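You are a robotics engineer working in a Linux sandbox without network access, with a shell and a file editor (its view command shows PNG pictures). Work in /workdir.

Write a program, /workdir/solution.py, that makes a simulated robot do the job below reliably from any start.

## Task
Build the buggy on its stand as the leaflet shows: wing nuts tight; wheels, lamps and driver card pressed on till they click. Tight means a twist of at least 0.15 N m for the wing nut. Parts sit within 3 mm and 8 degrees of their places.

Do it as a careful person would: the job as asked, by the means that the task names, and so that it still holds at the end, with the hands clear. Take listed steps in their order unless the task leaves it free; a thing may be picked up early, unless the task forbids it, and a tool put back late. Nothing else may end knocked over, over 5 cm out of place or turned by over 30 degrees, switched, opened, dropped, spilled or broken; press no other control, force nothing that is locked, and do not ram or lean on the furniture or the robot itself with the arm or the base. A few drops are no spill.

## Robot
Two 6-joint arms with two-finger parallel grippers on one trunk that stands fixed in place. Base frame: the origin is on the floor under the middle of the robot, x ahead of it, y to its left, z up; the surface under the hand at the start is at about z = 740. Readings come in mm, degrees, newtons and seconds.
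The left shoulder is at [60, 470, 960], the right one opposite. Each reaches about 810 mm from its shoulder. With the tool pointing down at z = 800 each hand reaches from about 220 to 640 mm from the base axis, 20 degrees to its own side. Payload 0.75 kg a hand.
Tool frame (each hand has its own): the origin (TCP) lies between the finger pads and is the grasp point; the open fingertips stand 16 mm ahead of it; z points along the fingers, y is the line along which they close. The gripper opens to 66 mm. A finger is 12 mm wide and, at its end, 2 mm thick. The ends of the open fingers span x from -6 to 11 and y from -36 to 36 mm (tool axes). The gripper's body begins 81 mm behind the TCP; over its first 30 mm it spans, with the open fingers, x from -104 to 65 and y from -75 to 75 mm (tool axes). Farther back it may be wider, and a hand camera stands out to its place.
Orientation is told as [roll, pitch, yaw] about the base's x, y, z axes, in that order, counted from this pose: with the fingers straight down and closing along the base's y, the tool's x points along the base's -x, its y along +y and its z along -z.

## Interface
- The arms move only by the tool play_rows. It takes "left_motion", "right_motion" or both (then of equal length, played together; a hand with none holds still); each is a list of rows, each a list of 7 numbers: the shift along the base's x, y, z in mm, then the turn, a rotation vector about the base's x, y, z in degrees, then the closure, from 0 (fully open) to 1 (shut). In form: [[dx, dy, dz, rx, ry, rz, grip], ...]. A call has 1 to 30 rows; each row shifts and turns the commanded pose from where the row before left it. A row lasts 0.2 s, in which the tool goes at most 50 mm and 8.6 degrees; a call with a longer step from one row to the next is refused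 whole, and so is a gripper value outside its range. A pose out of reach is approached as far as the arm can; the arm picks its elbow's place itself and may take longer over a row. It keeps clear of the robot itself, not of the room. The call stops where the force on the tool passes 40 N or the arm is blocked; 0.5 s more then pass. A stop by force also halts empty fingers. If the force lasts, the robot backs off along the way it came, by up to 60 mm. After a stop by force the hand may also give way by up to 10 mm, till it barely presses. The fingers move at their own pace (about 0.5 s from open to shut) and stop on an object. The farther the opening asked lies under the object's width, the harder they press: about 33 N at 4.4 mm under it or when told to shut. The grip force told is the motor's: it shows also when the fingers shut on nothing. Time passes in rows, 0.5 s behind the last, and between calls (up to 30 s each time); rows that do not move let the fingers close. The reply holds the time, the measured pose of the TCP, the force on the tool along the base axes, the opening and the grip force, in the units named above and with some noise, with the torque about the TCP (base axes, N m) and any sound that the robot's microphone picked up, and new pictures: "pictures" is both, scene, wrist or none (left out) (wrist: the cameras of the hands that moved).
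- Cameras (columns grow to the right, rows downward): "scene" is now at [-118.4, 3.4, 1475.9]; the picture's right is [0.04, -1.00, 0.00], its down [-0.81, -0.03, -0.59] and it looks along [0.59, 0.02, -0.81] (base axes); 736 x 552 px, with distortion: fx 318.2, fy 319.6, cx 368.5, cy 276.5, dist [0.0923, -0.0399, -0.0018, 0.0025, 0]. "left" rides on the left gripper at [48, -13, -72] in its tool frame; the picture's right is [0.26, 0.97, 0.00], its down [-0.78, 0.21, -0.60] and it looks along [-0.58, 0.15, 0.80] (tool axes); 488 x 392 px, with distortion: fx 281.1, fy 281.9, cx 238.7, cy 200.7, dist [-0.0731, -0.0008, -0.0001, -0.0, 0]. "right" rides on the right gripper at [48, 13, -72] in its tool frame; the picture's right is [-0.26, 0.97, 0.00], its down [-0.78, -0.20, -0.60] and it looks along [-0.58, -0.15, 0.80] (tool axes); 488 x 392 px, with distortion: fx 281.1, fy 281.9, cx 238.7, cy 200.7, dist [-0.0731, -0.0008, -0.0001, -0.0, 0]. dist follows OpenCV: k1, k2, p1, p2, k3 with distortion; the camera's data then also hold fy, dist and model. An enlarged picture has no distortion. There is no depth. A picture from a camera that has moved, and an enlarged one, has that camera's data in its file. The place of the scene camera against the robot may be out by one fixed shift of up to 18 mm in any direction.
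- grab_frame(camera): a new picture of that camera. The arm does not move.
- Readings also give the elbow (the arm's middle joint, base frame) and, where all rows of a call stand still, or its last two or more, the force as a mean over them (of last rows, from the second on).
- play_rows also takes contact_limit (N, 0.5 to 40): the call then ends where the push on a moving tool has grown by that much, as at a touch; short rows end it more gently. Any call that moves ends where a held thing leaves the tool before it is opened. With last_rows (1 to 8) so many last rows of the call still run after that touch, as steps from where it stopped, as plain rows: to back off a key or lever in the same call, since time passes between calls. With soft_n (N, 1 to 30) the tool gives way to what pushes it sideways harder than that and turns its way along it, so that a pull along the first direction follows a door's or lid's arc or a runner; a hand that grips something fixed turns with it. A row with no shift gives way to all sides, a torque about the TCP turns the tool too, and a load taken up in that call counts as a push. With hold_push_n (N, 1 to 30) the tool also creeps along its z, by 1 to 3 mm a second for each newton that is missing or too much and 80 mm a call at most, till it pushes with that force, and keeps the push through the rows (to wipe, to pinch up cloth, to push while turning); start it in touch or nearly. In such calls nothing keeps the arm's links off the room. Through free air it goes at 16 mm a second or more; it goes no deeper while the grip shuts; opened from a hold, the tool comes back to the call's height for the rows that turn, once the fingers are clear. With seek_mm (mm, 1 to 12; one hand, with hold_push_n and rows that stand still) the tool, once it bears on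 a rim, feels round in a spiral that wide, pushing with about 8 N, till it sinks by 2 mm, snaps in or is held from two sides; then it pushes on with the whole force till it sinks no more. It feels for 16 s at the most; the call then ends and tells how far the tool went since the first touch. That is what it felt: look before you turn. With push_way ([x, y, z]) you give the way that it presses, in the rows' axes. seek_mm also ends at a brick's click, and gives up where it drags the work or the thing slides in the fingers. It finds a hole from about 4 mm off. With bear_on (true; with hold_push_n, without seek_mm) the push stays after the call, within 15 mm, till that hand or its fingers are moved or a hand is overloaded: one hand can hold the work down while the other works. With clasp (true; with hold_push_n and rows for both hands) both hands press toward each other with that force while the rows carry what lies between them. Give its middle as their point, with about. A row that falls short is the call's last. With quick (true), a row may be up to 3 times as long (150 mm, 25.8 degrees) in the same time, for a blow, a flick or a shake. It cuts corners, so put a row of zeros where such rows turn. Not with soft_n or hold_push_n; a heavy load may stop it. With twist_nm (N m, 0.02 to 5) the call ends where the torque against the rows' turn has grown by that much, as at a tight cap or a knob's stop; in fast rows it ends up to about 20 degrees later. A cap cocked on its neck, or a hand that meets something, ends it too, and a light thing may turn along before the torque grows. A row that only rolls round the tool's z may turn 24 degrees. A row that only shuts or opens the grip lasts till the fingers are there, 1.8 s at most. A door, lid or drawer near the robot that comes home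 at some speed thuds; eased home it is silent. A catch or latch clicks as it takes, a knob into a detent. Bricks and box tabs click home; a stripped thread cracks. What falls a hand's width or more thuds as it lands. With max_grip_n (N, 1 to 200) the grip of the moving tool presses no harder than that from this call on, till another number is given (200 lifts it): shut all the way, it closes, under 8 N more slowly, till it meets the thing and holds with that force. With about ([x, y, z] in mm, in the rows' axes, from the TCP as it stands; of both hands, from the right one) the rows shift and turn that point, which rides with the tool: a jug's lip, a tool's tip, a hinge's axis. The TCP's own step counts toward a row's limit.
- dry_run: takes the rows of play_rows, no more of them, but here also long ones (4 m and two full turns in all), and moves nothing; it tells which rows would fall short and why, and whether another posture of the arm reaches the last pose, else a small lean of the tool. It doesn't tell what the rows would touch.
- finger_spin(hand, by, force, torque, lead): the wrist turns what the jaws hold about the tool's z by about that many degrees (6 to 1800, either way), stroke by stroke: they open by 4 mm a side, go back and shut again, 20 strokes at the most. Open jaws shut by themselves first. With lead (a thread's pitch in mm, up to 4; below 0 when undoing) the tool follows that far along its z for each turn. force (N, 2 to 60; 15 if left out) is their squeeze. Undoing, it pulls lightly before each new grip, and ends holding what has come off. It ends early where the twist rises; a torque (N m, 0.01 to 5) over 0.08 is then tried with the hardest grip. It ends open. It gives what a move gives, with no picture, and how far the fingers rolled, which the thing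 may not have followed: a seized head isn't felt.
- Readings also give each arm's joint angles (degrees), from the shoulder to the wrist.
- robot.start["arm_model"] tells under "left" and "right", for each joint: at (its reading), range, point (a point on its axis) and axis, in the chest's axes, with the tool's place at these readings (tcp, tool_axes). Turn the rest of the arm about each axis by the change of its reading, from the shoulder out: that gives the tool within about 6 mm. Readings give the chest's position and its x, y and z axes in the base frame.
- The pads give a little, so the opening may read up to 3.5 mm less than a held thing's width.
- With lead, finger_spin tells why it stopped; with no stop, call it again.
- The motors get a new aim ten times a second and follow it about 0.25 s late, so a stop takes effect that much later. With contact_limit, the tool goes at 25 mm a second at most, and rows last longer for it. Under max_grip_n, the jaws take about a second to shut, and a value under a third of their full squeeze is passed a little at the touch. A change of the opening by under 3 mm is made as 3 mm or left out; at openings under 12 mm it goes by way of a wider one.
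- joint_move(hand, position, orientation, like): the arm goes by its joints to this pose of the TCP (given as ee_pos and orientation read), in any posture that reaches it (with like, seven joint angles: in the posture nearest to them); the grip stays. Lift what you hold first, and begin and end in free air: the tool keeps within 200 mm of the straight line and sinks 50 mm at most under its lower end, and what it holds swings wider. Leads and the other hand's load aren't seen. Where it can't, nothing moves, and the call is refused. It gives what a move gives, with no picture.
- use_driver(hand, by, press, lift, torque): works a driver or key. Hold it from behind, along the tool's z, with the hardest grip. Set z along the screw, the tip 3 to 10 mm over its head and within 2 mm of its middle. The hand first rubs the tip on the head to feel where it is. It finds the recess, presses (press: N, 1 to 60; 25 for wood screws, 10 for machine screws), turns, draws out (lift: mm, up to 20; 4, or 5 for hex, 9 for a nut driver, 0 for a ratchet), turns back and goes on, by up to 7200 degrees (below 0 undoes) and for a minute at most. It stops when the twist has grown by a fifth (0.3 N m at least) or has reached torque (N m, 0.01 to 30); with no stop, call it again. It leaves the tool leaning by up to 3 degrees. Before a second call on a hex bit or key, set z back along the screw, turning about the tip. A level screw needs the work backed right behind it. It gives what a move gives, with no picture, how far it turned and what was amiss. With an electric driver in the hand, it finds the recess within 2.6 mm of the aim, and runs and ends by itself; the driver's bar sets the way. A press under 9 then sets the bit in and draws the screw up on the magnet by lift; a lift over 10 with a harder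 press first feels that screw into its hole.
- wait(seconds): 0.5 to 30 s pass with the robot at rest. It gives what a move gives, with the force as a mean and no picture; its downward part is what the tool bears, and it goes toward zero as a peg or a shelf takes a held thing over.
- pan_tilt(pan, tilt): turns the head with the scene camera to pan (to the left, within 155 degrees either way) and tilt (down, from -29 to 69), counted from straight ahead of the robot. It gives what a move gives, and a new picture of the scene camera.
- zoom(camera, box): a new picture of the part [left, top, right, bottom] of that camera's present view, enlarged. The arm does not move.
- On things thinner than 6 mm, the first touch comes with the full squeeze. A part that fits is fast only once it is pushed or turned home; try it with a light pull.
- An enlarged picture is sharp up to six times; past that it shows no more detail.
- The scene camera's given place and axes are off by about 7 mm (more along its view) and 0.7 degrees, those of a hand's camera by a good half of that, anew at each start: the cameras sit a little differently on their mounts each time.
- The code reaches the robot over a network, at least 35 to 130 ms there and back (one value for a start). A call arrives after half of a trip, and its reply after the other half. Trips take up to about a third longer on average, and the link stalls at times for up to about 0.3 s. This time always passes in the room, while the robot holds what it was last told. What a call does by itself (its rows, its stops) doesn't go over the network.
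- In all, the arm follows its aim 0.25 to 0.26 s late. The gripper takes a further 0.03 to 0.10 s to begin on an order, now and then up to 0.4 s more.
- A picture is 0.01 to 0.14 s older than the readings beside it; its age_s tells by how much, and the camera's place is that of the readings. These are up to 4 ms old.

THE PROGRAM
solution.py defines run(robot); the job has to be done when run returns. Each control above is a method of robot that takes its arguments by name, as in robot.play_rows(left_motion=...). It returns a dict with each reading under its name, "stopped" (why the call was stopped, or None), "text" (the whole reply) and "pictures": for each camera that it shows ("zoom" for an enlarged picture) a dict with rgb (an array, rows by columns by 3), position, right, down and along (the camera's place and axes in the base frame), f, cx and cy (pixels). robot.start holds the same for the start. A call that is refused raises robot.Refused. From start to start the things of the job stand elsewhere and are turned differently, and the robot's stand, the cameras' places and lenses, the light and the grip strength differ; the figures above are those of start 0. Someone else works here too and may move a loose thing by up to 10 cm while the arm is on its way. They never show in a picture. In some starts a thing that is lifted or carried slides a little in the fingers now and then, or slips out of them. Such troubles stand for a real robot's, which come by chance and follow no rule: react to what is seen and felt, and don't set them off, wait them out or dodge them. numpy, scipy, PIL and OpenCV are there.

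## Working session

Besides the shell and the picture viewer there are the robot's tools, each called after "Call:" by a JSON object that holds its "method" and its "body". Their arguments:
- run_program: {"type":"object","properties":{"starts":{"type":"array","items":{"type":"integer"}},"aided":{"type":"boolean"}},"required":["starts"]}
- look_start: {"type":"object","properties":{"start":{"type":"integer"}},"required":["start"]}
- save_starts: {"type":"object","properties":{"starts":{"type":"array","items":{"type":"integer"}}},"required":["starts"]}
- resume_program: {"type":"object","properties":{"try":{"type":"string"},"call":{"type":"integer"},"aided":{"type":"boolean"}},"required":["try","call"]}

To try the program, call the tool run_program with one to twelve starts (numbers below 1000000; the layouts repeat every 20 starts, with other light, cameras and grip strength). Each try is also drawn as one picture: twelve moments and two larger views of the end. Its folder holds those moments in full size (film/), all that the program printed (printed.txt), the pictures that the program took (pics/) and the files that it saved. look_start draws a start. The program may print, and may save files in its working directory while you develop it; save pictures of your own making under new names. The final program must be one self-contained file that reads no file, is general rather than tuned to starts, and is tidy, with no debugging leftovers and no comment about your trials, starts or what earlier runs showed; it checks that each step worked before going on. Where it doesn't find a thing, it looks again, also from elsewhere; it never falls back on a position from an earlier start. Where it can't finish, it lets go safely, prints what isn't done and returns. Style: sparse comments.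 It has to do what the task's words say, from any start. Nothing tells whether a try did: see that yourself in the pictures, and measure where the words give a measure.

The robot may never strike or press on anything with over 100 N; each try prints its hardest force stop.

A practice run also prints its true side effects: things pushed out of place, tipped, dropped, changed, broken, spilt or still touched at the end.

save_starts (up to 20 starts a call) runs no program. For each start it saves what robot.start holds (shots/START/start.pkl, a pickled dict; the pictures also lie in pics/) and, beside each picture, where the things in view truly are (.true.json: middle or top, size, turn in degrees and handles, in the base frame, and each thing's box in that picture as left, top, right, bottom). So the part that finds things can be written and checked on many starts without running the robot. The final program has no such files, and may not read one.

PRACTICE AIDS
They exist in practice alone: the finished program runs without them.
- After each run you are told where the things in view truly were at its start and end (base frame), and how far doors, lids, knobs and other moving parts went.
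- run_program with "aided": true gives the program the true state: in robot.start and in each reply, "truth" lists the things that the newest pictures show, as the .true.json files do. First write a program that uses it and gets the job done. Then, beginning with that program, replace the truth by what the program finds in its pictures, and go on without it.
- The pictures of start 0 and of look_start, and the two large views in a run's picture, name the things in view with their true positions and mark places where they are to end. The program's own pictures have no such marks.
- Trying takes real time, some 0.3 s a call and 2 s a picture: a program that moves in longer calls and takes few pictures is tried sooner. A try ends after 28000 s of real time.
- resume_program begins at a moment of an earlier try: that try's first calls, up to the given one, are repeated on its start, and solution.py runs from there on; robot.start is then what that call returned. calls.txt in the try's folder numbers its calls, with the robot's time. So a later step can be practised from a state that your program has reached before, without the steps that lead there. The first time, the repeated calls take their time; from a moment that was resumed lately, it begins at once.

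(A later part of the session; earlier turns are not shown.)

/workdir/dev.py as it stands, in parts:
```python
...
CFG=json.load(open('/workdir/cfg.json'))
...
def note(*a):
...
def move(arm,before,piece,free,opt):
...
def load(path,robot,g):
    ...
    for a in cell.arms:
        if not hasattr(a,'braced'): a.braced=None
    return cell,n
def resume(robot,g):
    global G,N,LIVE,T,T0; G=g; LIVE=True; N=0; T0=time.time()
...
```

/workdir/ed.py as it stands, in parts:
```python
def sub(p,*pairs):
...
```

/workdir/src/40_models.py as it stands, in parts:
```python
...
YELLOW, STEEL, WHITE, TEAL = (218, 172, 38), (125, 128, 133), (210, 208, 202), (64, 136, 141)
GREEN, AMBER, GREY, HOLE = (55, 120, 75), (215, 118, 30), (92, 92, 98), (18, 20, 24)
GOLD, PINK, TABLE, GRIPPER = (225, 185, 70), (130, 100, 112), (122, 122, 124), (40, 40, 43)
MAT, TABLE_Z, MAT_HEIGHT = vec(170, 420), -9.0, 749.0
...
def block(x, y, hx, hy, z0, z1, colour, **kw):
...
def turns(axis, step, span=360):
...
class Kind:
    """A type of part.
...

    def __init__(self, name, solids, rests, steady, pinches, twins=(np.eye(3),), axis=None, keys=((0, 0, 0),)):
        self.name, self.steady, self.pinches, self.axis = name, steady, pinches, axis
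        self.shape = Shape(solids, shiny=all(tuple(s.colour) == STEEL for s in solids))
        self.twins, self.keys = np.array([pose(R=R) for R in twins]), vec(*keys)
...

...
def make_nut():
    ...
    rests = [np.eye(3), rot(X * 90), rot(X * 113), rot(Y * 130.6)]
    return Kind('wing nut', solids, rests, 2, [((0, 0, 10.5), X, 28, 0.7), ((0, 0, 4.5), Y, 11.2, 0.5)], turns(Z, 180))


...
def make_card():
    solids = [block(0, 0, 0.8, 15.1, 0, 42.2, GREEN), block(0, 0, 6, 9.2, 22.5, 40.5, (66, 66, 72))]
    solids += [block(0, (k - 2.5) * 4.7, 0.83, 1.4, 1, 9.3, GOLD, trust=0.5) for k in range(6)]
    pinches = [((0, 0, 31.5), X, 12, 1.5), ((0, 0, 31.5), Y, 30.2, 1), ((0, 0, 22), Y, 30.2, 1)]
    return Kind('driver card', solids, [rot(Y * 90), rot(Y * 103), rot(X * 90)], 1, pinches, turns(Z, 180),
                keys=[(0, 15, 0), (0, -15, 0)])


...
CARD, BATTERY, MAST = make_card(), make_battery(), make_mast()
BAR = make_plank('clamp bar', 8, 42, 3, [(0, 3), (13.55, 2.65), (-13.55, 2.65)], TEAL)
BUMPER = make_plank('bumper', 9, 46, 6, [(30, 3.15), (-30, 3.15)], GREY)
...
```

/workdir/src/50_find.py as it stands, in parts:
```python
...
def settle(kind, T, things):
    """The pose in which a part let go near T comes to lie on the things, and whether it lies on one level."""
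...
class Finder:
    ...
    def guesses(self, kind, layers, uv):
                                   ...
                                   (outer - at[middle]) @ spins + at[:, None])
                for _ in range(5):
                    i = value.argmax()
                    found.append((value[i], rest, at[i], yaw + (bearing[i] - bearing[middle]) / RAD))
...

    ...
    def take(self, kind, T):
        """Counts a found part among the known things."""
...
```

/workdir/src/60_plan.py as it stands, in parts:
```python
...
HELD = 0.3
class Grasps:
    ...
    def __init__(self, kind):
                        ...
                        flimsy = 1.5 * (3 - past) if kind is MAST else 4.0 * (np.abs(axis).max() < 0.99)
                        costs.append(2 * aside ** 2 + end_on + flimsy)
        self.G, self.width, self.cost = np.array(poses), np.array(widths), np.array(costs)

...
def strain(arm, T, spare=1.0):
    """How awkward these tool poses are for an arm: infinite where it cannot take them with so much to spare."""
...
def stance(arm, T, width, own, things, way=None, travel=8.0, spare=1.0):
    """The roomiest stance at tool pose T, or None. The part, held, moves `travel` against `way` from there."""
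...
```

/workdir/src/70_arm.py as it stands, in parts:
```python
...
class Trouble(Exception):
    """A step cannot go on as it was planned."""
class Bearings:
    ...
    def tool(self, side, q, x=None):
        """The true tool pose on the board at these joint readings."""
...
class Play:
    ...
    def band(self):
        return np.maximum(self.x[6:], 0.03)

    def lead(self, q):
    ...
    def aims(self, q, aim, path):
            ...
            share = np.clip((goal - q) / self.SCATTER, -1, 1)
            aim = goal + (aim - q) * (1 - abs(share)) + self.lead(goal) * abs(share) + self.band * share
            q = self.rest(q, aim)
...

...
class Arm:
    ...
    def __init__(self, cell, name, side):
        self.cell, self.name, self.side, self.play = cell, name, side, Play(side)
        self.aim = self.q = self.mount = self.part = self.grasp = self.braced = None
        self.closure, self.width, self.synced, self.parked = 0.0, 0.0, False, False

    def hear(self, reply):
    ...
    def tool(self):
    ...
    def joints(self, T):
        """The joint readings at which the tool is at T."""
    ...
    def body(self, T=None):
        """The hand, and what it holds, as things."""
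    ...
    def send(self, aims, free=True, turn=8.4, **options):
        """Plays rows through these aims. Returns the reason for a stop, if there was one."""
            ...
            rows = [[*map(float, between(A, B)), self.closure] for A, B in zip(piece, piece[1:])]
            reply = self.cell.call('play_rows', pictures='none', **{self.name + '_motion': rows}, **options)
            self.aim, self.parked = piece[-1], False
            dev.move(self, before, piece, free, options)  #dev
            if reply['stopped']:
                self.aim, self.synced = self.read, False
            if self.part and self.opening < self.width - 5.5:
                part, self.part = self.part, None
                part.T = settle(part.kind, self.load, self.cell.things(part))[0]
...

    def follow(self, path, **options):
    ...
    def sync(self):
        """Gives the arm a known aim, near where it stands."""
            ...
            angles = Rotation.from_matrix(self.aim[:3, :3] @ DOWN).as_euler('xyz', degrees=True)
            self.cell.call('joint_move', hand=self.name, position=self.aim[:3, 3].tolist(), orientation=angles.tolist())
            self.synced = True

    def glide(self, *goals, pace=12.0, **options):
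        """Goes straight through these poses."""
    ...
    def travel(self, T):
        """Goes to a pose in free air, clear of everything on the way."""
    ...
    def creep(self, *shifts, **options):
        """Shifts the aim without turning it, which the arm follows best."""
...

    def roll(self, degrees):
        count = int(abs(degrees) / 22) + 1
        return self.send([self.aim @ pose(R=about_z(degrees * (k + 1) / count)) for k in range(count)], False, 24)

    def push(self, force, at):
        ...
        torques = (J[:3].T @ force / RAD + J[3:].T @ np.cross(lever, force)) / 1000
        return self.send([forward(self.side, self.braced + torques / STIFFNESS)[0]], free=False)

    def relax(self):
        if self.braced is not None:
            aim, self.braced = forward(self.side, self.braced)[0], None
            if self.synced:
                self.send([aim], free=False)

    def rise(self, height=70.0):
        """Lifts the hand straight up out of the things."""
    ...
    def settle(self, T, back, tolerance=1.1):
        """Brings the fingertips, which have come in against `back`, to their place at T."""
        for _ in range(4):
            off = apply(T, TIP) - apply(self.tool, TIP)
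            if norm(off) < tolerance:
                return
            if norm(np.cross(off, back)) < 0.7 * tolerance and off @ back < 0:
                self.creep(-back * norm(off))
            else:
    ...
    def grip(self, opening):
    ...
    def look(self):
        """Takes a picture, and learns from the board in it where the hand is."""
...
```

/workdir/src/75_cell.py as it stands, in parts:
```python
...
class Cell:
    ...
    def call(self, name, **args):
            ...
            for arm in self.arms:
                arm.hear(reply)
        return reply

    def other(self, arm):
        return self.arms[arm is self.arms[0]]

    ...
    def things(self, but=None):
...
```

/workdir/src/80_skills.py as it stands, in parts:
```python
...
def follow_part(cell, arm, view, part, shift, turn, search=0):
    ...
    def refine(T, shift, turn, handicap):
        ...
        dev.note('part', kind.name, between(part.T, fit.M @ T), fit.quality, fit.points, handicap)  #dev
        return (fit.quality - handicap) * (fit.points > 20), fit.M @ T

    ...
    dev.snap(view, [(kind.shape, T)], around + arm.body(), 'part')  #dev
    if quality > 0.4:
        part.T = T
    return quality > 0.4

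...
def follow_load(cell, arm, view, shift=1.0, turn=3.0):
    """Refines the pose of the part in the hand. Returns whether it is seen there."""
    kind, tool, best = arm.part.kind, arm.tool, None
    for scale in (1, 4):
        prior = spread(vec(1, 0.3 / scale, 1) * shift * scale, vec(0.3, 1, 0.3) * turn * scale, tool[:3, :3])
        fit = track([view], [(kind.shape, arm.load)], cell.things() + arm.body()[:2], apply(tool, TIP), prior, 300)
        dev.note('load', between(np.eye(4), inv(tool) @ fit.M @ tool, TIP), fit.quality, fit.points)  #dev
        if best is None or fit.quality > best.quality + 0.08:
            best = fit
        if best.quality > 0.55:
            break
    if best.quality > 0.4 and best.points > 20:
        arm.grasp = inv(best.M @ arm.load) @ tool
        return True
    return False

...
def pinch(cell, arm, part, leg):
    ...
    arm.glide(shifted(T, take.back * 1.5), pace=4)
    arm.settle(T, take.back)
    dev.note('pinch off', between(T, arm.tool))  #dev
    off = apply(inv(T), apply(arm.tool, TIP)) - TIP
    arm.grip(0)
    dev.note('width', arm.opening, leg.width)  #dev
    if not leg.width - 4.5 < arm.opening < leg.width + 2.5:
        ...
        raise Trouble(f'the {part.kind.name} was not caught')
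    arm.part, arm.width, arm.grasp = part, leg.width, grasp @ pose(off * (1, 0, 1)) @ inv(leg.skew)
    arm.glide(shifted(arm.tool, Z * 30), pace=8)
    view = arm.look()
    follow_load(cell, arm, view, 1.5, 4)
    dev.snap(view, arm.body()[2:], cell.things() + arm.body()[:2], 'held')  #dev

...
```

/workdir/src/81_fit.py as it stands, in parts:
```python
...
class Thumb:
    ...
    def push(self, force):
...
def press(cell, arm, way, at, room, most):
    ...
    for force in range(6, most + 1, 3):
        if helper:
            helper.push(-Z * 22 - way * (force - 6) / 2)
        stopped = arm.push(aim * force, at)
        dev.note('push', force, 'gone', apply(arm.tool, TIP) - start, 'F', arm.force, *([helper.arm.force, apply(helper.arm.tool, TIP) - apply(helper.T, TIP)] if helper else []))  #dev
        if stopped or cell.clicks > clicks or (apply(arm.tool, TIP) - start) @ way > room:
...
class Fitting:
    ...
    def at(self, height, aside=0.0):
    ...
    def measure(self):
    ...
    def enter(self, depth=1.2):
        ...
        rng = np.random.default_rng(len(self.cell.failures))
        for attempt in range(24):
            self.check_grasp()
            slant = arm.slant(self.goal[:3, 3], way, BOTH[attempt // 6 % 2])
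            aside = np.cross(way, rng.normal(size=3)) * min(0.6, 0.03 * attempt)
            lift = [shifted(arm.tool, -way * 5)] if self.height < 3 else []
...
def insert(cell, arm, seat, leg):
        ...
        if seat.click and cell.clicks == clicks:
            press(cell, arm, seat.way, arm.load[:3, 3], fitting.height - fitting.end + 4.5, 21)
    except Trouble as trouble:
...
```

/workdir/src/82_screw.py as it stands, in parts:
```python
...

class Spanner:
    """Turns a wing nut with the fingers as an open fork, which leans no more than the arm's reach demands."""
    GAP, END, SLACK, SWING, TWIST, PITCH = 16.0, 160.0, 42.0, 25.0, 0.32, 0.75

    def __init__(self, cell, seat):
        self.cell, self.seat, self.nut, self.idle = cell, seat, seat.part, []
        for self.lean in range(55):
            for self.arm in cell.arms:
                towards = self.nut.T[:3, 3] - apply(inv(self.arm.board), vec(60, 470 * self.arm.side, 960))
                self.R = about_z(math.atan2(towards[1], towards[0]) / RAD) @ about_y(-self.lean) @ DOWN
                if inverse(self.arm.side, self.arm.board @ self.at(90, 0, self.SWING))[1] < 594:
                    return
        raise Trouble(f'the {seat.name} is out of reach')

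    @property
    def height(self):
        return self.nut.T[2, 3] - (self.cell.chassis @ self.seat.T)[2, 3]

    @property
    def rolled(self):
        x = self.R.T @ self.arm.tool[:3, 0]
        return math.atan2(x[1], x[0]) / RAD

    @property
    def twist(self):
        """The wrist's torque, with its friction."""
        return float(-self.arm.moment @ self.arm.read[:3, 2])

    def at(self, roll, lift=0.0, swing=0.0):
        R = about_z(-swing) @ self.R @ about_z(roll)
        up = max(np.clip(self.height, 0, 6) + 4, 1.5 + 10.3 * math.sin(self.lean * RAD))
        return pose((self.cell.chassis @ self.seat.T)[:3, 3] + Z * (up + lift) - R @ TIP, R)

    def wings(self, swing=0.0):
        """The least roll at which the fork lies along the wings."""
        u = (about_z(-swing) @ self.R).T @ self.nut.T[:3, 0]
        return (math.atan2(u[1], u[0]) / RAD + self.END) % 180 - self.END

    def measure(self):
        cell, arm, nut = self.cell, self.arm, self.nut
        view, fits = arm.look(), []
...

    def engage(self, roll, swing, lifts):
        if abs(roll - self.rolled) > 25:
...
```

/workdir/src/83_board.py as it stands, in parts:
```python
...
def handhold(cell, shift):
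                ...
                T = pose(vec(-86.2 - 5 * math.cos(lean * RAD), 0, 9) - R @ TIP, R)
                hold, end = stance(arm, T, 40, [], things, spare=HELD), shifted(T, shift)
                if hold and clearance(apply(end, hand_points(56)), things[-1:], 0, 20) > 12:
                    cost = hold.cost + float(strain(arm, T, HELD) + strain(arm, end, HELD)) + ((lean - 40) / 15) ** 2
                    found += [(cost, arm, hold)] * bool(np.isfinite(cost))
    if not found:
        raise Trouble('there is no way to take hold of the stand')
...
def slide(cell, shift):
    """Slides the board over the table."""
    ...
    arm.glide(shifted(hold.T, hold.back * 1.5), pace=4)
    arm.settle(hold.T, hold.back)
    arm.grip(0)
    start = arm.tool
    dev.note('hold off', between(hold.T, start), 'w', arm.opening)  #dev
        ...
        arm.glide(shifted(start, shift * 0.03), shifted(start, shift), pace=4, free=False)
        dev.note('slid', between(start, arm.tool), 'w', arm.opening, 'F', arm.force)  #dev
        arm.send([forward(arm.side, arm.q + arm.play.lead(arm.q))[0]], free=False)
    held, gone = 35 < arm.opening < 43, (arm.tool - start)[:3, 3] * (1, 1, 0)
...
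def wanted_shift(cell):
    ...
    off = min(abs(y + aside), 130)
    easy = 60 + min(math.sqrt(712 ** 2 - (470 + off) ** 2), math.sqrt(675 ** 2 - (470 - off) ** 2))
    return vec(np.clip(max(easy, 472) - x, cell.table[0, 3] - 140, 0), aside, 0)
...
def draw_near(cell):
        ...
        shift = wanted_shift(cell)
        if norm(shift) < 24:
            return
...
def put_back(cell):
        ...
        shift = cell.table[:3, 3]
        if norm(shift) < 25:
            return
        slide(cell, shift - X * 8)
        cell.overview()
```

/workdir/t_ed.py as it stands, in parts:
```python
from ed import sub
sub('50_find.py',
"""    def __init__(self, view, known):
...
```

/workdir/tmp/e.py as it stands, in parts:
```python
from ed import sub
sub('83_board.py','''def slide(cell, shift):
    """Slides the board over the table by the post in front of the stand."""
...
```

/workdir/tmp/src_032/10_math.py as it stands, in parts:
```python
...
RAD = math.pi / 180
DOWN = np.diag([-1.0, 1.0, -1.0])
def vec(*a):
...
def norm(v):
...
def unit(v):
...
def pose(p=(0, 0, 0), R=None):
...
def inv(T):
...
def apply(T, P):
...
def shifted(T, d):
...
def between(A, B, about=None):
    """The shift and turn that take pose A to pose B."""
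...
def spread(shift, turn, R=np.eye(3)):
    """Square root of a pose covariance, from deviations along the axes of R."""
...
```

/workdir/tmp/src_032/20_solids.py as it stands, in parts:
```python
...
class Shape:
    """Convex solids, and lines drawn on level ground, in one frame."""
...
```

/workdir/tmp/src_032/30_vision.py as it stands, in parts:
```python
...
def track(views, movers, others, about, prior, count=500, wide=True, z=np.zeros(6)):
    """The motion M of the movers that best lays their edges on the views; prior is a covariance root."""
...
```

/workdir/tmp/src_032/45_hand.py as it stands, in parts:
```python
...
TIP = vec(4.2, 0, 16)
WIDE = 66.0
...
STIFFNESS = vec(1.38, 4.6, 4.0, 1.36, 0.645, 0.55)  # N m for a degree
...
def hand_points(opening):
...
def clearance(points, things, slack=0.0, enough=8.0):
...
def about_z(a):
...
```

```bash
cd /workdir && cp -r src tmp/src_034 && cat ed.py && cat > e1.py <<'E'
from ed import sub
sub('40_models.py',
"""axis=None, keys=((0, 0, 0),)):
        self.name, self.steady, self.pinches, self.axis = name, steady, pinches, axis
        self.shape = Shape(solids, shiny=all(tuple(s.colour) == STEEL for s in solids))""",
"""axis=None, keys=((0, 0, 0),), shiny=False):
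        self.name, self.steady, self.pinches, self.axis = name, steady, pinches, axis
        self.shape = Shape(solids, shiny=shiny)""",
"""    return Kind('wing nut', solids, rests, 2, [((0, 0, 10.5), X, 28, 0.7), ((0, 0, 4.5), Y, 11.2, 0.5)], turns(Z, 180))""",
"""    pinches = [((0, 0, 10.5), X, 28, 0.7), ((0, 0, 4.5), Y, 11.2, 0.5)]
    return Kind('wing nut', solids, rests, 2, pinches, turns(Z, 180), shiny=True)""",
"""    solids = [block(0, 0, 0.8, 15.1, 0, 42.2, GREEN), block(0, 0, 6, 9.2, 22.5, 40.5, (66, 66, 72))]
    solids += [block(0, (k - 2.5) * 4.7, 0.83, 1.4, 1, 9.3, GOLD, trust=0.5) for k in range(6)]
    pinches = [((0, 0, 31.5), X, 12, 1.5), ((0, 0, 31.5), Y, 30.2, 1), ((0, 0, 22), Y, 30.2, 1)]""",
"""    solids = [block(0, 0, 0.8, 15, 0, 42.2, GREEN), block(0, 0, 6, 10, 22, 39.9, (66, 66, 72))]
    solids += [block(0, k * 4.08, 0.83, 1.3, 0.9, 9.1, GOLD, trust=0.5) for k in range(-3, 4)]
    pinches = [((0, 0, 31), X, 12, 1.5)] + [((0, 0, z), Y, 30, past) for z in (31, 24) for past in (0.7, 2, 3.6)]""",
"""                keys=[(0, 15, 0), (0, -15, 0)])""","""                keys=[(0, 15, 0), (0, -15, 0)], shiny=True)""")
sub('60_plan.py',
"""                        costs.append(""","""                        if kind is CARD and axis is Y:
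                            flimsy = 1.2 * max(0, 4.5 - past * abs(R[0, 2]) - 5 * abs(R[0, 0])) ** 2
                        costs.append(""")
sub('50_find.py',
"""                for _ in range(5):
                    i = value.argmax()""","""                if kind in (BAR, BUMPER) and rest == 2:
                    # Only the board's edge can prop a plank up.
                    value *= abs((np.abs(at[:, :2]) - MAT).max(1) - 6) < 8
                for _ in range(5):
                    i = value.argmax()""")
sub('70_arm.py',
"""        return np.maximum(self.x[6:], 0.03)""","""        return np.maximum(self.x[6:], (0.27, 0.4, 0.25, 0.05, 0.05, 0.1))""",
"""            aim = goal + (aim - q) * (1 - abs(share)) + self.lead(goal) * abs(share) + self.band * share""",
"""            band = np.clip(np.sign(share) * (aim - q - self.lead(q)), self.band, self.band + 0.35)
            aim = goal + (aim - q) * (1 - abs(share)) + self.lead(goal) * abs(share) + band * share""",
"""            reply = self.cell.call('play_rows', pictures='none', **{self.name + '_motion': rows}, **options)
            self.aim, self.parked = piece[-1], False
            dev.move(self, before, piece, free, options)  #dev
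            if reply['stopped']:
                self.aim, self.synced = self.read, False
""","""            reply = self.cell.call('play_rows', pictures='none', **{self.name + '_motion': rows}, **options)
            self.aim, self.parked = piece[-1], False
            dev.move(self, before, piece, free, options)  #dev
            if reply['stopped']:
                for arm in self.cell.arms:
                    arm.sync()
""",
"""            self.cell.call('joint_move', hand=self.name, position=self.aim[:3, 3].tolist(), orientation=angles.tolist())
            self.synced = True""",
"""            place = dict(position=self.aim[:3, 3].tolist(), orientation=angles.tolist())
            self.synced = not self.cell.call('joint_move', hand=self.name, **place)['stopped']""",
"""    def roll(self, degrees):
        count = int(abs(degrees) / 22) + 1
        return self.send([self.aim @ pose(R=about_z(degrees * (k + 1) / count)) for k in range(count)], False, 24)""",
"""    def roll(self, degrees, pace=22, **options):
        count = int(abs(degrees) / pace) + 1
        return self.send([self.aim @ pose(R=about_z(degrees * (k + 1) / count)) for k in range(count)], False, 24, **options)""",
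"""        return self.send([forward(self.side, self.braced + torques / STIFFNESS)[0]], free=False)""",
"""        return self.send([forward(self.side, self.braced + np.clip(torques / STIFFNESS, -6, 6))[0]], free=False)""",
"""            aim, self.braced = forward(self.side, self.braced)[0], None
            if self.synced:
                self.send([aim], free=False)""",
"""            aim, self.braced = forward(self.side, self.braced)[0], None
            self.send([aim], free=False)""",
'''        """Brings the fingertips, which have come in against `back`, to their place at T."""
        for _ in range(4):
            off = apply(T, TIP) - apply(self.tool, TIP)
            if norm(off) < tolerance:
                return
''','''        """Brings the fingertips, which have come in against `back`, to their place at T. Returns how far off they are."""
        for tries in range(7):
            off = apply(T, TIP) - apply(self.tool, TIP)
            if norm(off) < tolerance * (1 if tries < 4 else 1.6) or tries == 6:
                return norm(off)
''')
sub('75_cell.py',
"""                arm.hear(reply)
        return reply""","""                arm.hear(reply)
                if reply['stopped']:
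                    # Any stop makes both arms aim at where they are.
                    arm.aim, arm.synced, arm.braced = arm.read, False, None
        return reply""")
sub('80_skills.py',
"""        return (fit.quality - handicap) * (fit.points > 20), fit.M @ T""",
"""        return (fit.quality - handicap) * (fit.points > 20 and fit.quality > 0.4), fit.M @ T""",
"""    if quality > 0.4:
        part.T = T
    return quality > 0.4""","""    if quality:
        part.T = T
    return quality > 0""",
"""    kind, tool, best = arm.part.kind, arm.tool, None
    for scale in (1, 4):
        prior = spread(vec(1, 0.3 / scale, 1) * shift * scale, vec(0.3, 1, 0.3) * turn * scale, tool[:3, :3])
        fit = track([view], [(kind.shape, arm.load)], cell.things() + arm.body()[:2], apply(tool, TIP), prior, 300)
        dev.note('load', between(np.eye(4), inv(tool) @ fit.M @ tool, TIP), fit.quality, fit.points)  #dev
        if best is None or fit.quality > best.quality + 0.08:
            best = fit
        if best.quality > 0.55:
            break
    if best.quality > 0.4 and best.points > 20:
        arm.grasp = inv(best.M @ arm.load) @ tool
        return True
    return False""",
"""    kind, tool, fits = arm.part.kind, arm.tool, []
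    for grasp, scale in ((arm.grasp, 1), (arm.taken, 0.6), (arm.grasp, 4)):
        prior = spread(vec(1, 0.3 / scale, 1) * shift * scale, vec(0.3, 1, 0.3) * turn * scale, tool[:3, :3])
        fit = track([view], [(kind.shape, tool @ inv(grasp))], cell.things() + arm.body()[:2], apply(tool, TIP), prior, 300)
        grasp = grasp @ inv(tool) @ inv(fit.M) @ tool
        slid = norm(between(inv(arm.taken), inv(grasp), TIP) * (1, 1, 1, 0.3, 0.3, 0.3))
        dev.note('load', between(inv(arm.grasp), inv(grasp), TIP), fit.quality, fit.points, slid)  #dev
        if fit.quality > 0.4 and fit.points > 20:
            fits.append((fit.quality - min(0.1, 0.03 * slid), grasp))
            if fits[-1][0] > 0.57:
                break
    if fits:
        arm.grasp = max(fits, key=lambda f: f[0])[1]
    return bool(fits)""",
"""    arm.settle(T, take.back)
    dev.note('pinch off', between(T, arm.tool))  #dev
    off = apply(inv(T), apply(arm.tool, TIP)) - TIP
    arm.grip(0)
""","""    placed = arm.settle(T, take.back) < 3.5
    dev.note('pinch off', between(T, arm.tool))  #dev
    off = apply(inv(T), apply(arm.tool, TIP)) - TIP
    if placed:
        arm.grip(0)
""",
"""    arm.part, arm.width, arm.grasp = part, leg.width, grasp @ pose(off * (1, 0, 1)) @ inv(leg.skew)
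    arm.glide(shifted(arm.tool, Z * 30), pace=8)
    view = arm.look()
    follow_load(cell, arm, view, 1.5, 4)
""","""    arm.part, arm.width = part, leg.width
    arm.grasp = arm.taken = grasp @ pose(off * (1, 0, 1)) @ inv(leg.skew)
    arm.glide(shifted(arm.tool, Z * 30), pace=8)
    view = arm.look()
    follow_load(cell, arm, view, 1.5, 4)
    arm.taken = arm.grasp
""")
sub('70_arm.py',"self.part = self.grasp = self.braced = None","self.part = self.grasp = self.taken = self.braced = None")
sub('81_fit.py',
"""        if helper:
            helper.push(-Z * 22 - way * (force - 6) / 2)
        stopped = arm.push(aim * force, at)
""","""        stopped = helper and helper.push(-Z * 22 - way * min(force - 6, 16) / 2)
        stopped = stopped or cell.clicks > clicks or arm.push(aim * force, at)
""",
"fitting.height - fitting.end + 4.5, 21)","fitting.height - fitting.end + 4.5, dev.CFG.get('most', 27))",
"for attempt in range(24):","for attempt in range(20):",
"min(0.6, 0.03 * attempt)","min(0.9, 0.07 * attempt)")
sub('83_board.py',
"""                hold, end = stance(arm, T, 40, [], things, spare=HELD), shifted(T, shift)
                if hold and clearance(apply(end, hand_points(56)), things[-1:], 0, 20) > 12:
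                    cost = hold.cost + float(strain(arm, T, HELD) + strain(arm, end, HELD)) + ((lean - 40) / 15) ** 2
                    found += [(cost, arm, hold)] * bool(np.isfinite(cost))
""","""                hold, end, hand = stance(arm, T, 40, [], things, spare=HELD), shifted(T, shift), hand_points(56)
                if hold and all(clearance(apply(U, hand), things[-1:], 0, 20) > 12 for U in (end, shifted(T, -X * 20))):
                    hold.back = unit(Z * 0.7 - X)
                    cost = hold.cost + float(strain(arm, T, HELD) + strain(arm, end, HELD)) + ((lean - 40) / 15) ** 2
                    found += [(cost, arm, hold)] * bool(np.isfinite(cost))
""",
"""    arm.settle(hold.T, hold.back)
    arm.grip(0)
""","""    if arm.settle(hold.T, hold.back) < 4:
        arm.grip(0)
""",
"""        dev.note('slid', between(start, arm.tool), 'w', arm.opening, 'F', arm.force)  #dev
""","""        for _ in range(4):
            short = (shift - (arm.tool - start)[:3, 3]) * (1, 1, 0)
            dev.note('slid', between(start, arm.tool), 'w', arm.opening, 'F', arm.force)  #dev
            if norm(short) < 7 or not 35 < arm.opening < 43 or arm.creep(*np.outer(np.arange(1, 7) / 6, short), free=False):
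                break
""",
"math.sqrt(675 ** 2 - (470 - off) ** 2)","math.sqrt(625 ** 2 - (470 - off) ** 2)",
"if norm(shift) < 24:","if norm(shift) < 32:",
"""        if norm(shift) < 25:
            return
        slide(cell, shift - X * 8)""","""        if norm(shift) < 32:
            return
        slide(cell, shift - unit(shift) * 8)""")
E
./r e1.py && python - <<'E'
s=open('/workdir/src/82_screw.py').read()
a=s.index('class Spanner'); b=s.index('    def wings(')
s=s[:a]+'''class Spanner:
    """Turns a wing nut with the fingers as an open fork, which leans no more than the arm's reach demands."""
    GAP, OPEN, END, SLACK, SWING, TWIST, PITCH = 16.0, 35.0, 160.0, 40.0, 25.0, 0.32, 0.75

    def __init__(self, cell, seat):
        self.cell, self.seat, self.nut, self.idle = cell, seat, seat.part, [0.13, 0.13]
        for self.lean in range(55):
            for self.arm in cell.arms:
                towards = self.nut.T[:3, 3] - apply(inv(self.arm.board), vec(60, 470 * self.arm.side, 960))
                self.R = about_z(math.atan2(towards[1], towards[0]) / RAD) @ about_y(-self.lean) @ DOWN
                if inverse(self.arm.side, self.arm.board @ self.forked(90, 0, self.SWING))[1] < 594:
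                    return
        raise Trouble(f'the {seat.name} is out of reach')

    @property
    def foot(self):
        return (self.cell.chassis @ self.seat.T)[:3, 3]

    @property
    def height(self):
        return self.nut.T[2, 3] - self.foot[2]

    @property
    def rolled(self):
        x = self.R.T @ self.arm.tool[:3, 0]
        return math.atan2(x[1], x[0]) / RAD

    @property
    def twist(self):
        """The wrist's torque, with its friction."""
        return float(-self.arm.moment @ self.arm.read[:3, 2])

    def centred(self, roll):
        """The tool's pose with the wrist's axis through the nut."""
        R, up = self.R @ about_z(roll), max(6.5, 2 + 19 * math.sin(self.lean * RAD))
        return pose(self.foot + Z * (up + 4) - R[:, 2] * (TIP[2] - 4), R)

    def forked(self, roll, lift, swing):
        """The tool's pose with the middle of the fingertips on the stud."""
        R, up = about_z(-swing) @ self.R @ about_z(roll), max(4 + np.clip(self.height, 0, 6), 1.5 + 10.3 * math.sin(self.lean * RAD))
        return pose(self.foot + Z * (up + lift) - R @ TIP, R)

'''+s[b:]
a=s.index('    def engage(')
s=s[:a]+'''    def turned(self, degrees):
        """Rolls the open fingers back for the next stroke, and looks at the nut."""
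        degrees = max(0, degrees - self.SLACK)
        self.nut.T = self.nut.T @ pose(-Z * self.PITCH * degrees / 360, about_z(-degrees))
        self.arm.grip(self.OPEN)
        self.arm.roll(self.wings() - self.rolled)
        self.measure()

    def stroke(self):
        """Runs the nut down by the wrist alone, as far as that goes. Returns whether it has begun to bear."""
        arm, start = self.arm, self.wings()
        if abs(start - self.rolled) > 12:
            arm.roll(start - self.rolled)
        T = self.centred(self.rolled)
        over = (arm.tool - T)[2, 3]
        if over > 5:
            arm.glide(shifted(T, Z * min(over, 14)), shifted(T, Z * 2), pace=6)
        if arm.settle(T, Z, 1.4) > 4:
            raise Trouble(f'the fingers do not get round the {self.seat.name}')
        dev.note('centred', between(T, arm.tool))  #dev
        arm.grip(self.GAP)
        stopped = arm.roll(self.END - self.rolled, 22 if self.height > 1.8 else 10, twist_nm=0.1)
        dev.note('rolled', start, self.rolled, 'off', between(self.centred(self.rolled), arm.tool)[:3], 'w', arm.opening, 'twist', self.twist)  #dev
        if not stopped and self.height > 1.8:
            self.idle.append(self.twist)
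        self.turned(self.rolled - start)
        return bool(stopped)

    def clinch(self):
        """Swings the hand about the stud, bearing down so that the chassis keeps on its stand. Returns the twist."""
        arm, start = self.arm, self.wings(-self.SWING)
        roll = start + self.SLACK - 15
        arm.rise(self.foot[2] + 24)
        arm.closure = 1 - self.GAP / WIDE
        arm.roll(roll - self.rolled)
        arm.glide(self.forked(roll, 16, -self.SWING), self.forked(roll, 8, -self.SWING), pace=6)
        if arm.settle(self.forked(roll, 6, -self.SWING), Z) > 3:
            return 0
        arm.creep(-Z * 4.5)
        for swing in np.linspace(-self.SWING, self.SWING, 7)[1:]:
            stopped = arm.glide(self.forked(roll, (-swing - self.SWING) / 12, swing), free=False)
            twist = self.twist - max(0.12, np.median(self.idle))
            dev.note('swing', swing, 'twist', twist, 'idle', np.median(self.idle), 'off', between(self.forked(roll, 0, swing), arm.tool), 'F', arm.force, 'w', arm.opening)  #dev
            if twist > self.TWIST or stopped:
                break
        arm.grip(self.GAP + 5)
        arm.follow([arm.joints(self.forked(roll - 7 * k, h, swing)) for k, h in enumerate((0, 1, 5, 11, 17), 1)], free=False)
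        self.turned(roll - start + swing + self.SWING)
        return twist

    def tighten(self):
        arm, bearing = self.arm, False
        arm.closure = 1 - self.OPEN / WIDE
        arm.travel(shifted(self.centred(self.wings()), Z * 20))
        self.measure()
        for _ in range(30):
            twist = self.clinch() if bearing else 0
            if twist > self.TWIST and self.height < 3:
                dev.note('TIGHT', twist, self.height)  #dev
                return
            bearing = 0.12 < twist <= self.TWIST or self.stroke()
        raise Trouble(f'the {self.seat.name} does not come tight')
'''
open('/workdir/src/82_screw.py','w').write(s)
E
sed -i "s/    for a in cell.arms:\n        if not hasattr/XX/" dev.py; python - <<'E'
s=open('/workdir/dev.py').read()
s=s.replace("        if not hasattr(a,'braced'): a.braced=None\n","        if not hasattr(a,'braced'): a.braced=None\n        if not hasattr(a,'taken'): a.taken=a.grasp\n")
open('/workdir/dev.py','w').write(s)
E
cat t23.py t17.py | head -70; ls shots | head -30
```

```text
def sub(p,*pairs):
    s=open('/workdir/src/'+p).read()
    for a,b in zip(pairs[::2],pairs[1::2]):
        assert a in s,(p,a); s=s.replace(a,b)
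    open('/workdir/src/'+p,'w').write(s)
from lib import *
from t19 import CXY,K
import sys,time
class FA:
    def __init__(s,name,side,B): s.name,s.side,s.board=name,side,B
out=pickle.load(open('tmp/found.pkl','rb'))
for a in sys.argv[1:]:
    s,*sl=map(int,a.split(':')); sl=vec(*(sl+[0,0])[:2],0)
    B=pose(vec(CXY[s][0]-5,CXY[s][1],749)-sl); arms=[FA('left',1,B),FA('right',-1,B)]
    base=[(BOARD,np.eye(4))]
    parts=[[K[n],settle(K[n],T,base)[0] if n in('bumper','lamp') else T] for n,T in out[s][1]]; done=[]; line=[]; t0=time.time()
    for p in parts:
        if p[0] is WHEEL and p[1][1,1]*p[1][1,3]<0: p[1]=pose(p[1][:3,3],about_z(180)@p[1][:3,:3])
        if (abs(apply(p[1],p[0].shape.centre)[:2])>MAT).any(): p[1]=settle(p[0],shifted(p[1],sl),base)[0]
    for seat in make_seats():
        c=[p for p in parts if p[0] is seat.kind]; goal=ON_STAND@seat.T
        if not c: done.append((seat.kind.shape,goal)); line.append('?'); continue
        p=min(c,key=lambda p:norm(p[1][:3,3]-goal[:3,3])); parts=[x for x in parts if x is not p]
        things=[(BOARD,np.eye(4)),(CHASSIS,ON_STAND),(TABLE_TOP,pose(sl)),(ROOM,pose(sl)),(TRUNK,inv(B))]+done+[(k.shape,T) for k,T in parts]
        goals=[shifted(goal,Z*seat.drop)@pose(R=R) for R in turns(Z,15,180 if seat.kind is NUT else 1)]
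        t=time.time()
        for spare in(1,HELD):
            leg=Planner(seat.kind,arms,things,spare=spare).plan(p[1],goals,seat.way,seat.travel-seat.drop)
            if leg: break
        nm=''.join(w[0] for w in seat.name.split()[:-1])+seat.name.split()[-1][:3]
        if leg is None: line.append(nm+':NONE')
        else:
            info,places,G=leg.info; e=info[-1][2]; T=places[int(e[0])]@G[int(e[2])%len(G)]; sk=int(info[0][2][4])
            if leg.cost>3 or spare<1: line.append('%s:%s%.0f/%.0f°'%(nm,''.join(i[0] for i in info[::2]),leg.cost,angle(T[:3,2],-Z))+('[%.0fs]'%(time.time()-t) if time.time()-t>5 else '')+('!'*(spare<1))+(str(Planner.SKEWS[sk]) if sk else ''))
        done.append((seat.kind.shape,goal))
    print(a,B[:2,3].astype(int),'%.0fs'%(time.time()-t0),' '.join(line),flush=True)
from lib import *
import time,sys,json
ORDER=[(MOTOR,4),(WHEEL,4),(BAR,2),(CARD,1),(LAMP,2),(MAST,1),(BATTERY,1),(BUMPER,1),(NUT,2)]
def scene(s):
    d=glob.glob(f'runs/00[45]_start{s}/pics')[0]
    TB=mat_pose(View(loadpic(d+'/002_scene.png')))
    v=mosaic([loadpic(d+f'/00{k}_zoom.png') for k in(3,4,5)]); T0=v.T.copy(); v.T=inv(TB)@v.T
    known=[(BOARD,np.eye(4)),(CHASSIS,ON_STAND),(TABLE_TOP,np.eye(4))]
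    for pr in(spread(6,(.8,.8,.6)),spread(2,.3)):
        f=track([v],known,[],vec(0,0,0),pr,900); v.T=inv(f.M)@v.T
    return v,known,T0@inv(v.T),f.quality
if __name__=='__main__':
  ims=[];out=pickle.load(open('tmp/found.pkl','rb')) if os.path.exists('tmp/found.pkl') else {}
  for s in map(int,sys.argv[1:]):
    t=time.time(); v,known,TB,q=scene(s); t1=time.time(); F=Finder(v,known,vec(0,0,0),750); t2=time.time(); parts=[]
    for k,n in ORDER:
        f=F.find(k,n)
        if 0<len(f)<n: f+=F.find(k,n-len(f))
        parts+=[(k,T) for T in f]
    print(s,TB[:3,3].round(),rotvec(TB[:3,:3]).round(1),round(q,2),len(parts),'t %.1f %.1f %.1f'%(t1-t,t2-t1,time.time()-t2),' '.join('%s%d'%(n[:2] if n!='wing nut' else 'nu',100*x) for n,x in F.last))
    out=pickle.load(open('tmp/found.pkl','rb')); out[s]=(TB,[(k.name,T) for k,T in parts]); pickle.dump(out,open('tmp/found.pkl','wb'))
    uv=v.project(np.array([[x,y,z] for x,z in((-220,0),(200,60)) for y in(-450,450)]))[0]; a=np.maximum(uv.min(0),0).astype(int); b=uv.max(0).astype(int)
    ims.append(overlay(v,[(k.shape,T) for k,T in parts],known,count=900)[a[1]:b[1],a[0]:b[0]])
    if len(sys.argv)==2: ims.append(cv2.resize(np.dstack([np.uint8(np.clip(F.usual*128,0,255))]*3),(v.w,v.h))[a[1]:b[1],a[0]:b[0]])
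  montage(ims,1 if len(ims)<4 else 2,'tmp/a.png',w=1500 if len(ims)<4 else 980)
0
1
10
11
12
13
14
15
16
17
18
19
2
3
4
5
6
7
8
9
```

```bash
cd /workdir && ls && wc -l src/* && cat build.py && cat dev.py && cat r
```

```text
__pycache__
build.py
cfg.json
crop.py
dev.py
dev0.py
dev1.py
dev2.py
e1.py
e10.py
e11.py
e2.py
e3.py
e4.py
e5.py
e6.py
e7.py
e8.py
e9.py
ed.py
est.py
kin.py
lib.py
pics
plot.py
pmodel.py
r
runs
shots
show.py
solution.py
src
start0
t1.py
t10.py
t11.py
t12.py
t13.py
t14.py
t15.py
t16.py
t17.py
t18.py
t19.py
t2.py
t20.py
t21.py
t22.py
t23.py
t23f.py
t24.py
t25.py
t26.py
t27.py
t28.py
t29.py
t3.py
t30.py
t31.py
t32.py
t33.py
t34.py
t35.py
t36.py
t37.py
t38.py
t39.py
t4.py
t40.py
t41.py
t42.py
t43.py
t44.py
t45.py
t46.py
t47.py
t48.py
t49.py
t5.py
t50.py
t51.py
t52.py
t53.py
t54.py
t55.py
t6.py
t7.py
t8.py
t9.py
t_ed.py
tmp
tools_m.py
    77 src/10_math.py
   121 src/20_solids.py
   205 src/30_vision.py
   188 src/40_models.py
   104 src/45_hand.py
   258 src/50_find.py
   218 src/60_plan.py
   355 src/70_arm.py
   166 src/75_cell.py
   178 src/80_skills.py
   246 src/81_fit.py
   129 src/82_screw.py
    92 src/83_board.py
   105 src/90_main.py
  2442 total
import glob,sys,json,re
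final='final' in sys.argv
cfg={}
for a in sys.argv[1:]:
    if '=' in a:
        k,v=a.split('=',1); cfg[k]=int(v) if v.lstrip('-').isdigit() else v
json.dump(cfg,open('/workdir/cfg.json','w'))
src='\n\n'.join(open(f).read() for f in sorted(glob.glob('/workdir/src/*.py')))
if final:
    src=''.join(l for l in src.splitlines(True) if not l.rstrip().endswith('#dev'))
    assert 'dev.' not in src
else:
    src="import sys; sys.path.insert(0,'/workdir'); import dev\n"+src
    if 'exp' in cfg: src+='\n'+open('/workdir/'+cfg['exp']).read()
open('/workdir/solution.py','w').write(src); compile(src,'solution.py','exec'); print('built',cfg,len(src.splitlines()))
import os,pickle,time,json,atexit
import numpy as np,cv2
CFG=json.load(open('/workdir/cfg.json'))
UPTO=CFG.get('upto',99)
G=None; N=0; T=0; T0=time.time(); MOVES=[]; SN=0; LIVE=False
def fmt(a):
    if isinstance(a,(float,np.floating)): return '%.2f'%a
    if isinstance(a,np.ndarray): return '['+' '.join('%.1f'%x for x in a.ravel())+']'
    return str(a)
def note(*a):
    line='%d %.0fs '%(N,T)+' '.join(map(fmt,a))
    if LIVE: open('log.txt','a').write(line+'\n')
    else: print(line)
def count(r):
    global N,T
    N+=1
    if r and 'time' in r:
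        T=r['time']
        if r.get('stopped'): note('STOP',r['stopped'][:200])
        s=[v for k,v in r.items() if 'sound' in k or 'hear' in k or 'micro' in k]
        if s: note('SOUND',s)
        for k in r:
            if k not in KEYS: KEYS.add(k); note('key',k,str(r[k])[:80]) if len(KEYS)>26 else 0
KEYS=set()
def move(arm,before,piece,free,opt):
    pickle.dump(dict(n=N,side=arm.side,before=before,aims=np.array(piece),after=arm.q,free=free,opt=opt,lead=arm.play.lead(arm.q),band=arm.play.band.copy(),held=bool(arm.part),F=arm.force,M=arm.moment),open('moves.pkl','ab'))
def snap(v,movers,others,tag):
    if not LIVE or not CFG.get('snap',1): return
    os.makedirs('dbg',exist_ok=True)
    pickle.dump(dict(T=v.T,movers=[(name(s),T) for s,T in movers],others=[(name(s),T) for s,T in others],f=v.f,c=v.c,png=cv2.imencode('.jpg',v.rgb[...,::-1],[1,97])[1]),open('dbg/%04d_%s.pkl'%(N,tag),'wb'))
def name(s):
    for k,o in G.items():
        if o is s: return k
        if getattr(o,'shape',None) is s and hasattr(o,'pinches'): return k+'.shape'
    for k in (1,-1):
        if G['FINGERS'][k] is s: return 'FINGERS[%d]'%k
class P(pickle.Pickler):
    def persistent_id(s,o):
        if o is s.robot: return 'robot'
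        if isinstance(o,type) or type(o).__name__ in('Kind','Shape'):
            for k,v in G.items():
                if v is o and (not isinstance(o,type) or o.__module__==G['Cell'].__module__): return k
class U(pickle.Unpickler):
    def persistent_load(s,k): return s.robot if k=='robot' else G[k]
def checkpoint(cell,tag,**kw):
    cell.kw=kw
    r,cell.reply=cell.reply,None
    with open('ck_%d.pkl'%N,'wb') as f:
        p=P(f); p.robot=cell.robot; p.dump((cell,N))
    cell.reply=r
    note('CHECKPOINT',tag,'real %.0f'%(time.time()-T0))
def load(path,robot,g):
    global G; G=g
    u=U(open(path,'rb')); u.robot=robot
    cell,n=u.load()
    fresh=g['make_seats']()
    for s,f in zip(cell.seats,fresh):
        for k,v in f.__dict__.items():
            if k not in('part','fast') or not hasattr(s,k): setattr(s,k,v)
    for k,v in dict(table=np.eye(4),clicks=0,failures=[],ghosts=[],landmark=(cell.bearings.board(),cell.bearings.board())).items():
        if not hasattr(cell,k): setattr(cell,k,v)
    for a in cell.arms:
        if not hasattr(a,'braced'): a.braced=None
        if not hasattr(a,'taken'): a.taken=a.grasp
    return cell,n
def resume(robot,g):
    global G,N,LIVE,T,T0; G=g; LIVE=True; N=0; T0=time.time()
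    if robot.start['time']<0.01: return None
    cell,N=load('/workdir/runs/'+CFG['resume'],robot,g); cell.reply=robot.start
    if 'left_ee_pos' in robot.start:
        for a in cell.arms: a.hear(robot.start)
    return cell

def seats(cell):
    if 'seats' in CFG: return [cell.seats[int(i)] for i in str(CFG['seats']).split(',')]
    return [s for s in cell.seats[:UPTO] if not getattr(s,'done',False)]

def run(robot,g):
    import traceback
    if 'plain' in CFG:
        resume(robot,g); return False
    cell=resume(robot,g); bad=[]
    def guard(f):
        def step():
            try: f()
            except g['Trouble']: raise
            except Exception as e:
                if not isinstance(e,(ValueError,TypeError,IndexError,AttributeError,NameError,KeyError,ZeroDivisionError,np.linalg.LinAlgError,cv2.error)): raise
                note('BUG',traceback.format_exc()[-900:]); print('BUG',repr(e)[:100]); raise g['Trouble']('bug')
        return step
    if cell is None:
        cell=g['Cell'](robot)
        if not g['persist'](cell,guard(lambda:g['begin'](cell)),3): return True
    if not any(s.part for s in cell.seats):
        g['persist'](cell,guard(lambda:g['draw_near'](cell)),3); checkpoint(cell,'DONE near')
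    for seat in seats(cell):
        t=T
        if time.time()-T0>CFG.get('cap',3000): note('CAP'); break
        if not g['persist'](cell,guard(lambda:g['fill'](cell,seat)),CFG.get('tries',4)):
            bad.append(seat.name); note('GIVEN UP',seat.name)
            try: g['clear_hands'](cell)
            except g['Trouble']: pass
        seat.done=True
        checkpoint(cell,'DONE %s took %.0f'%(seat.name,T-t))
        if len(bad)>=CFG.get('bad',1): break
    g['persist'](cell,guard(lambda:g['withdraw'](cell)),2)
    print('given up:',bad,'sim %.0f real %.0f'%(T,time.time()-T0)); return True
#!/bin/bash
cd /workdir; OMP_NUM_THREADS=1 PYTHONPATH=/workdir:$PYTHONPATH exec python "$@"
```

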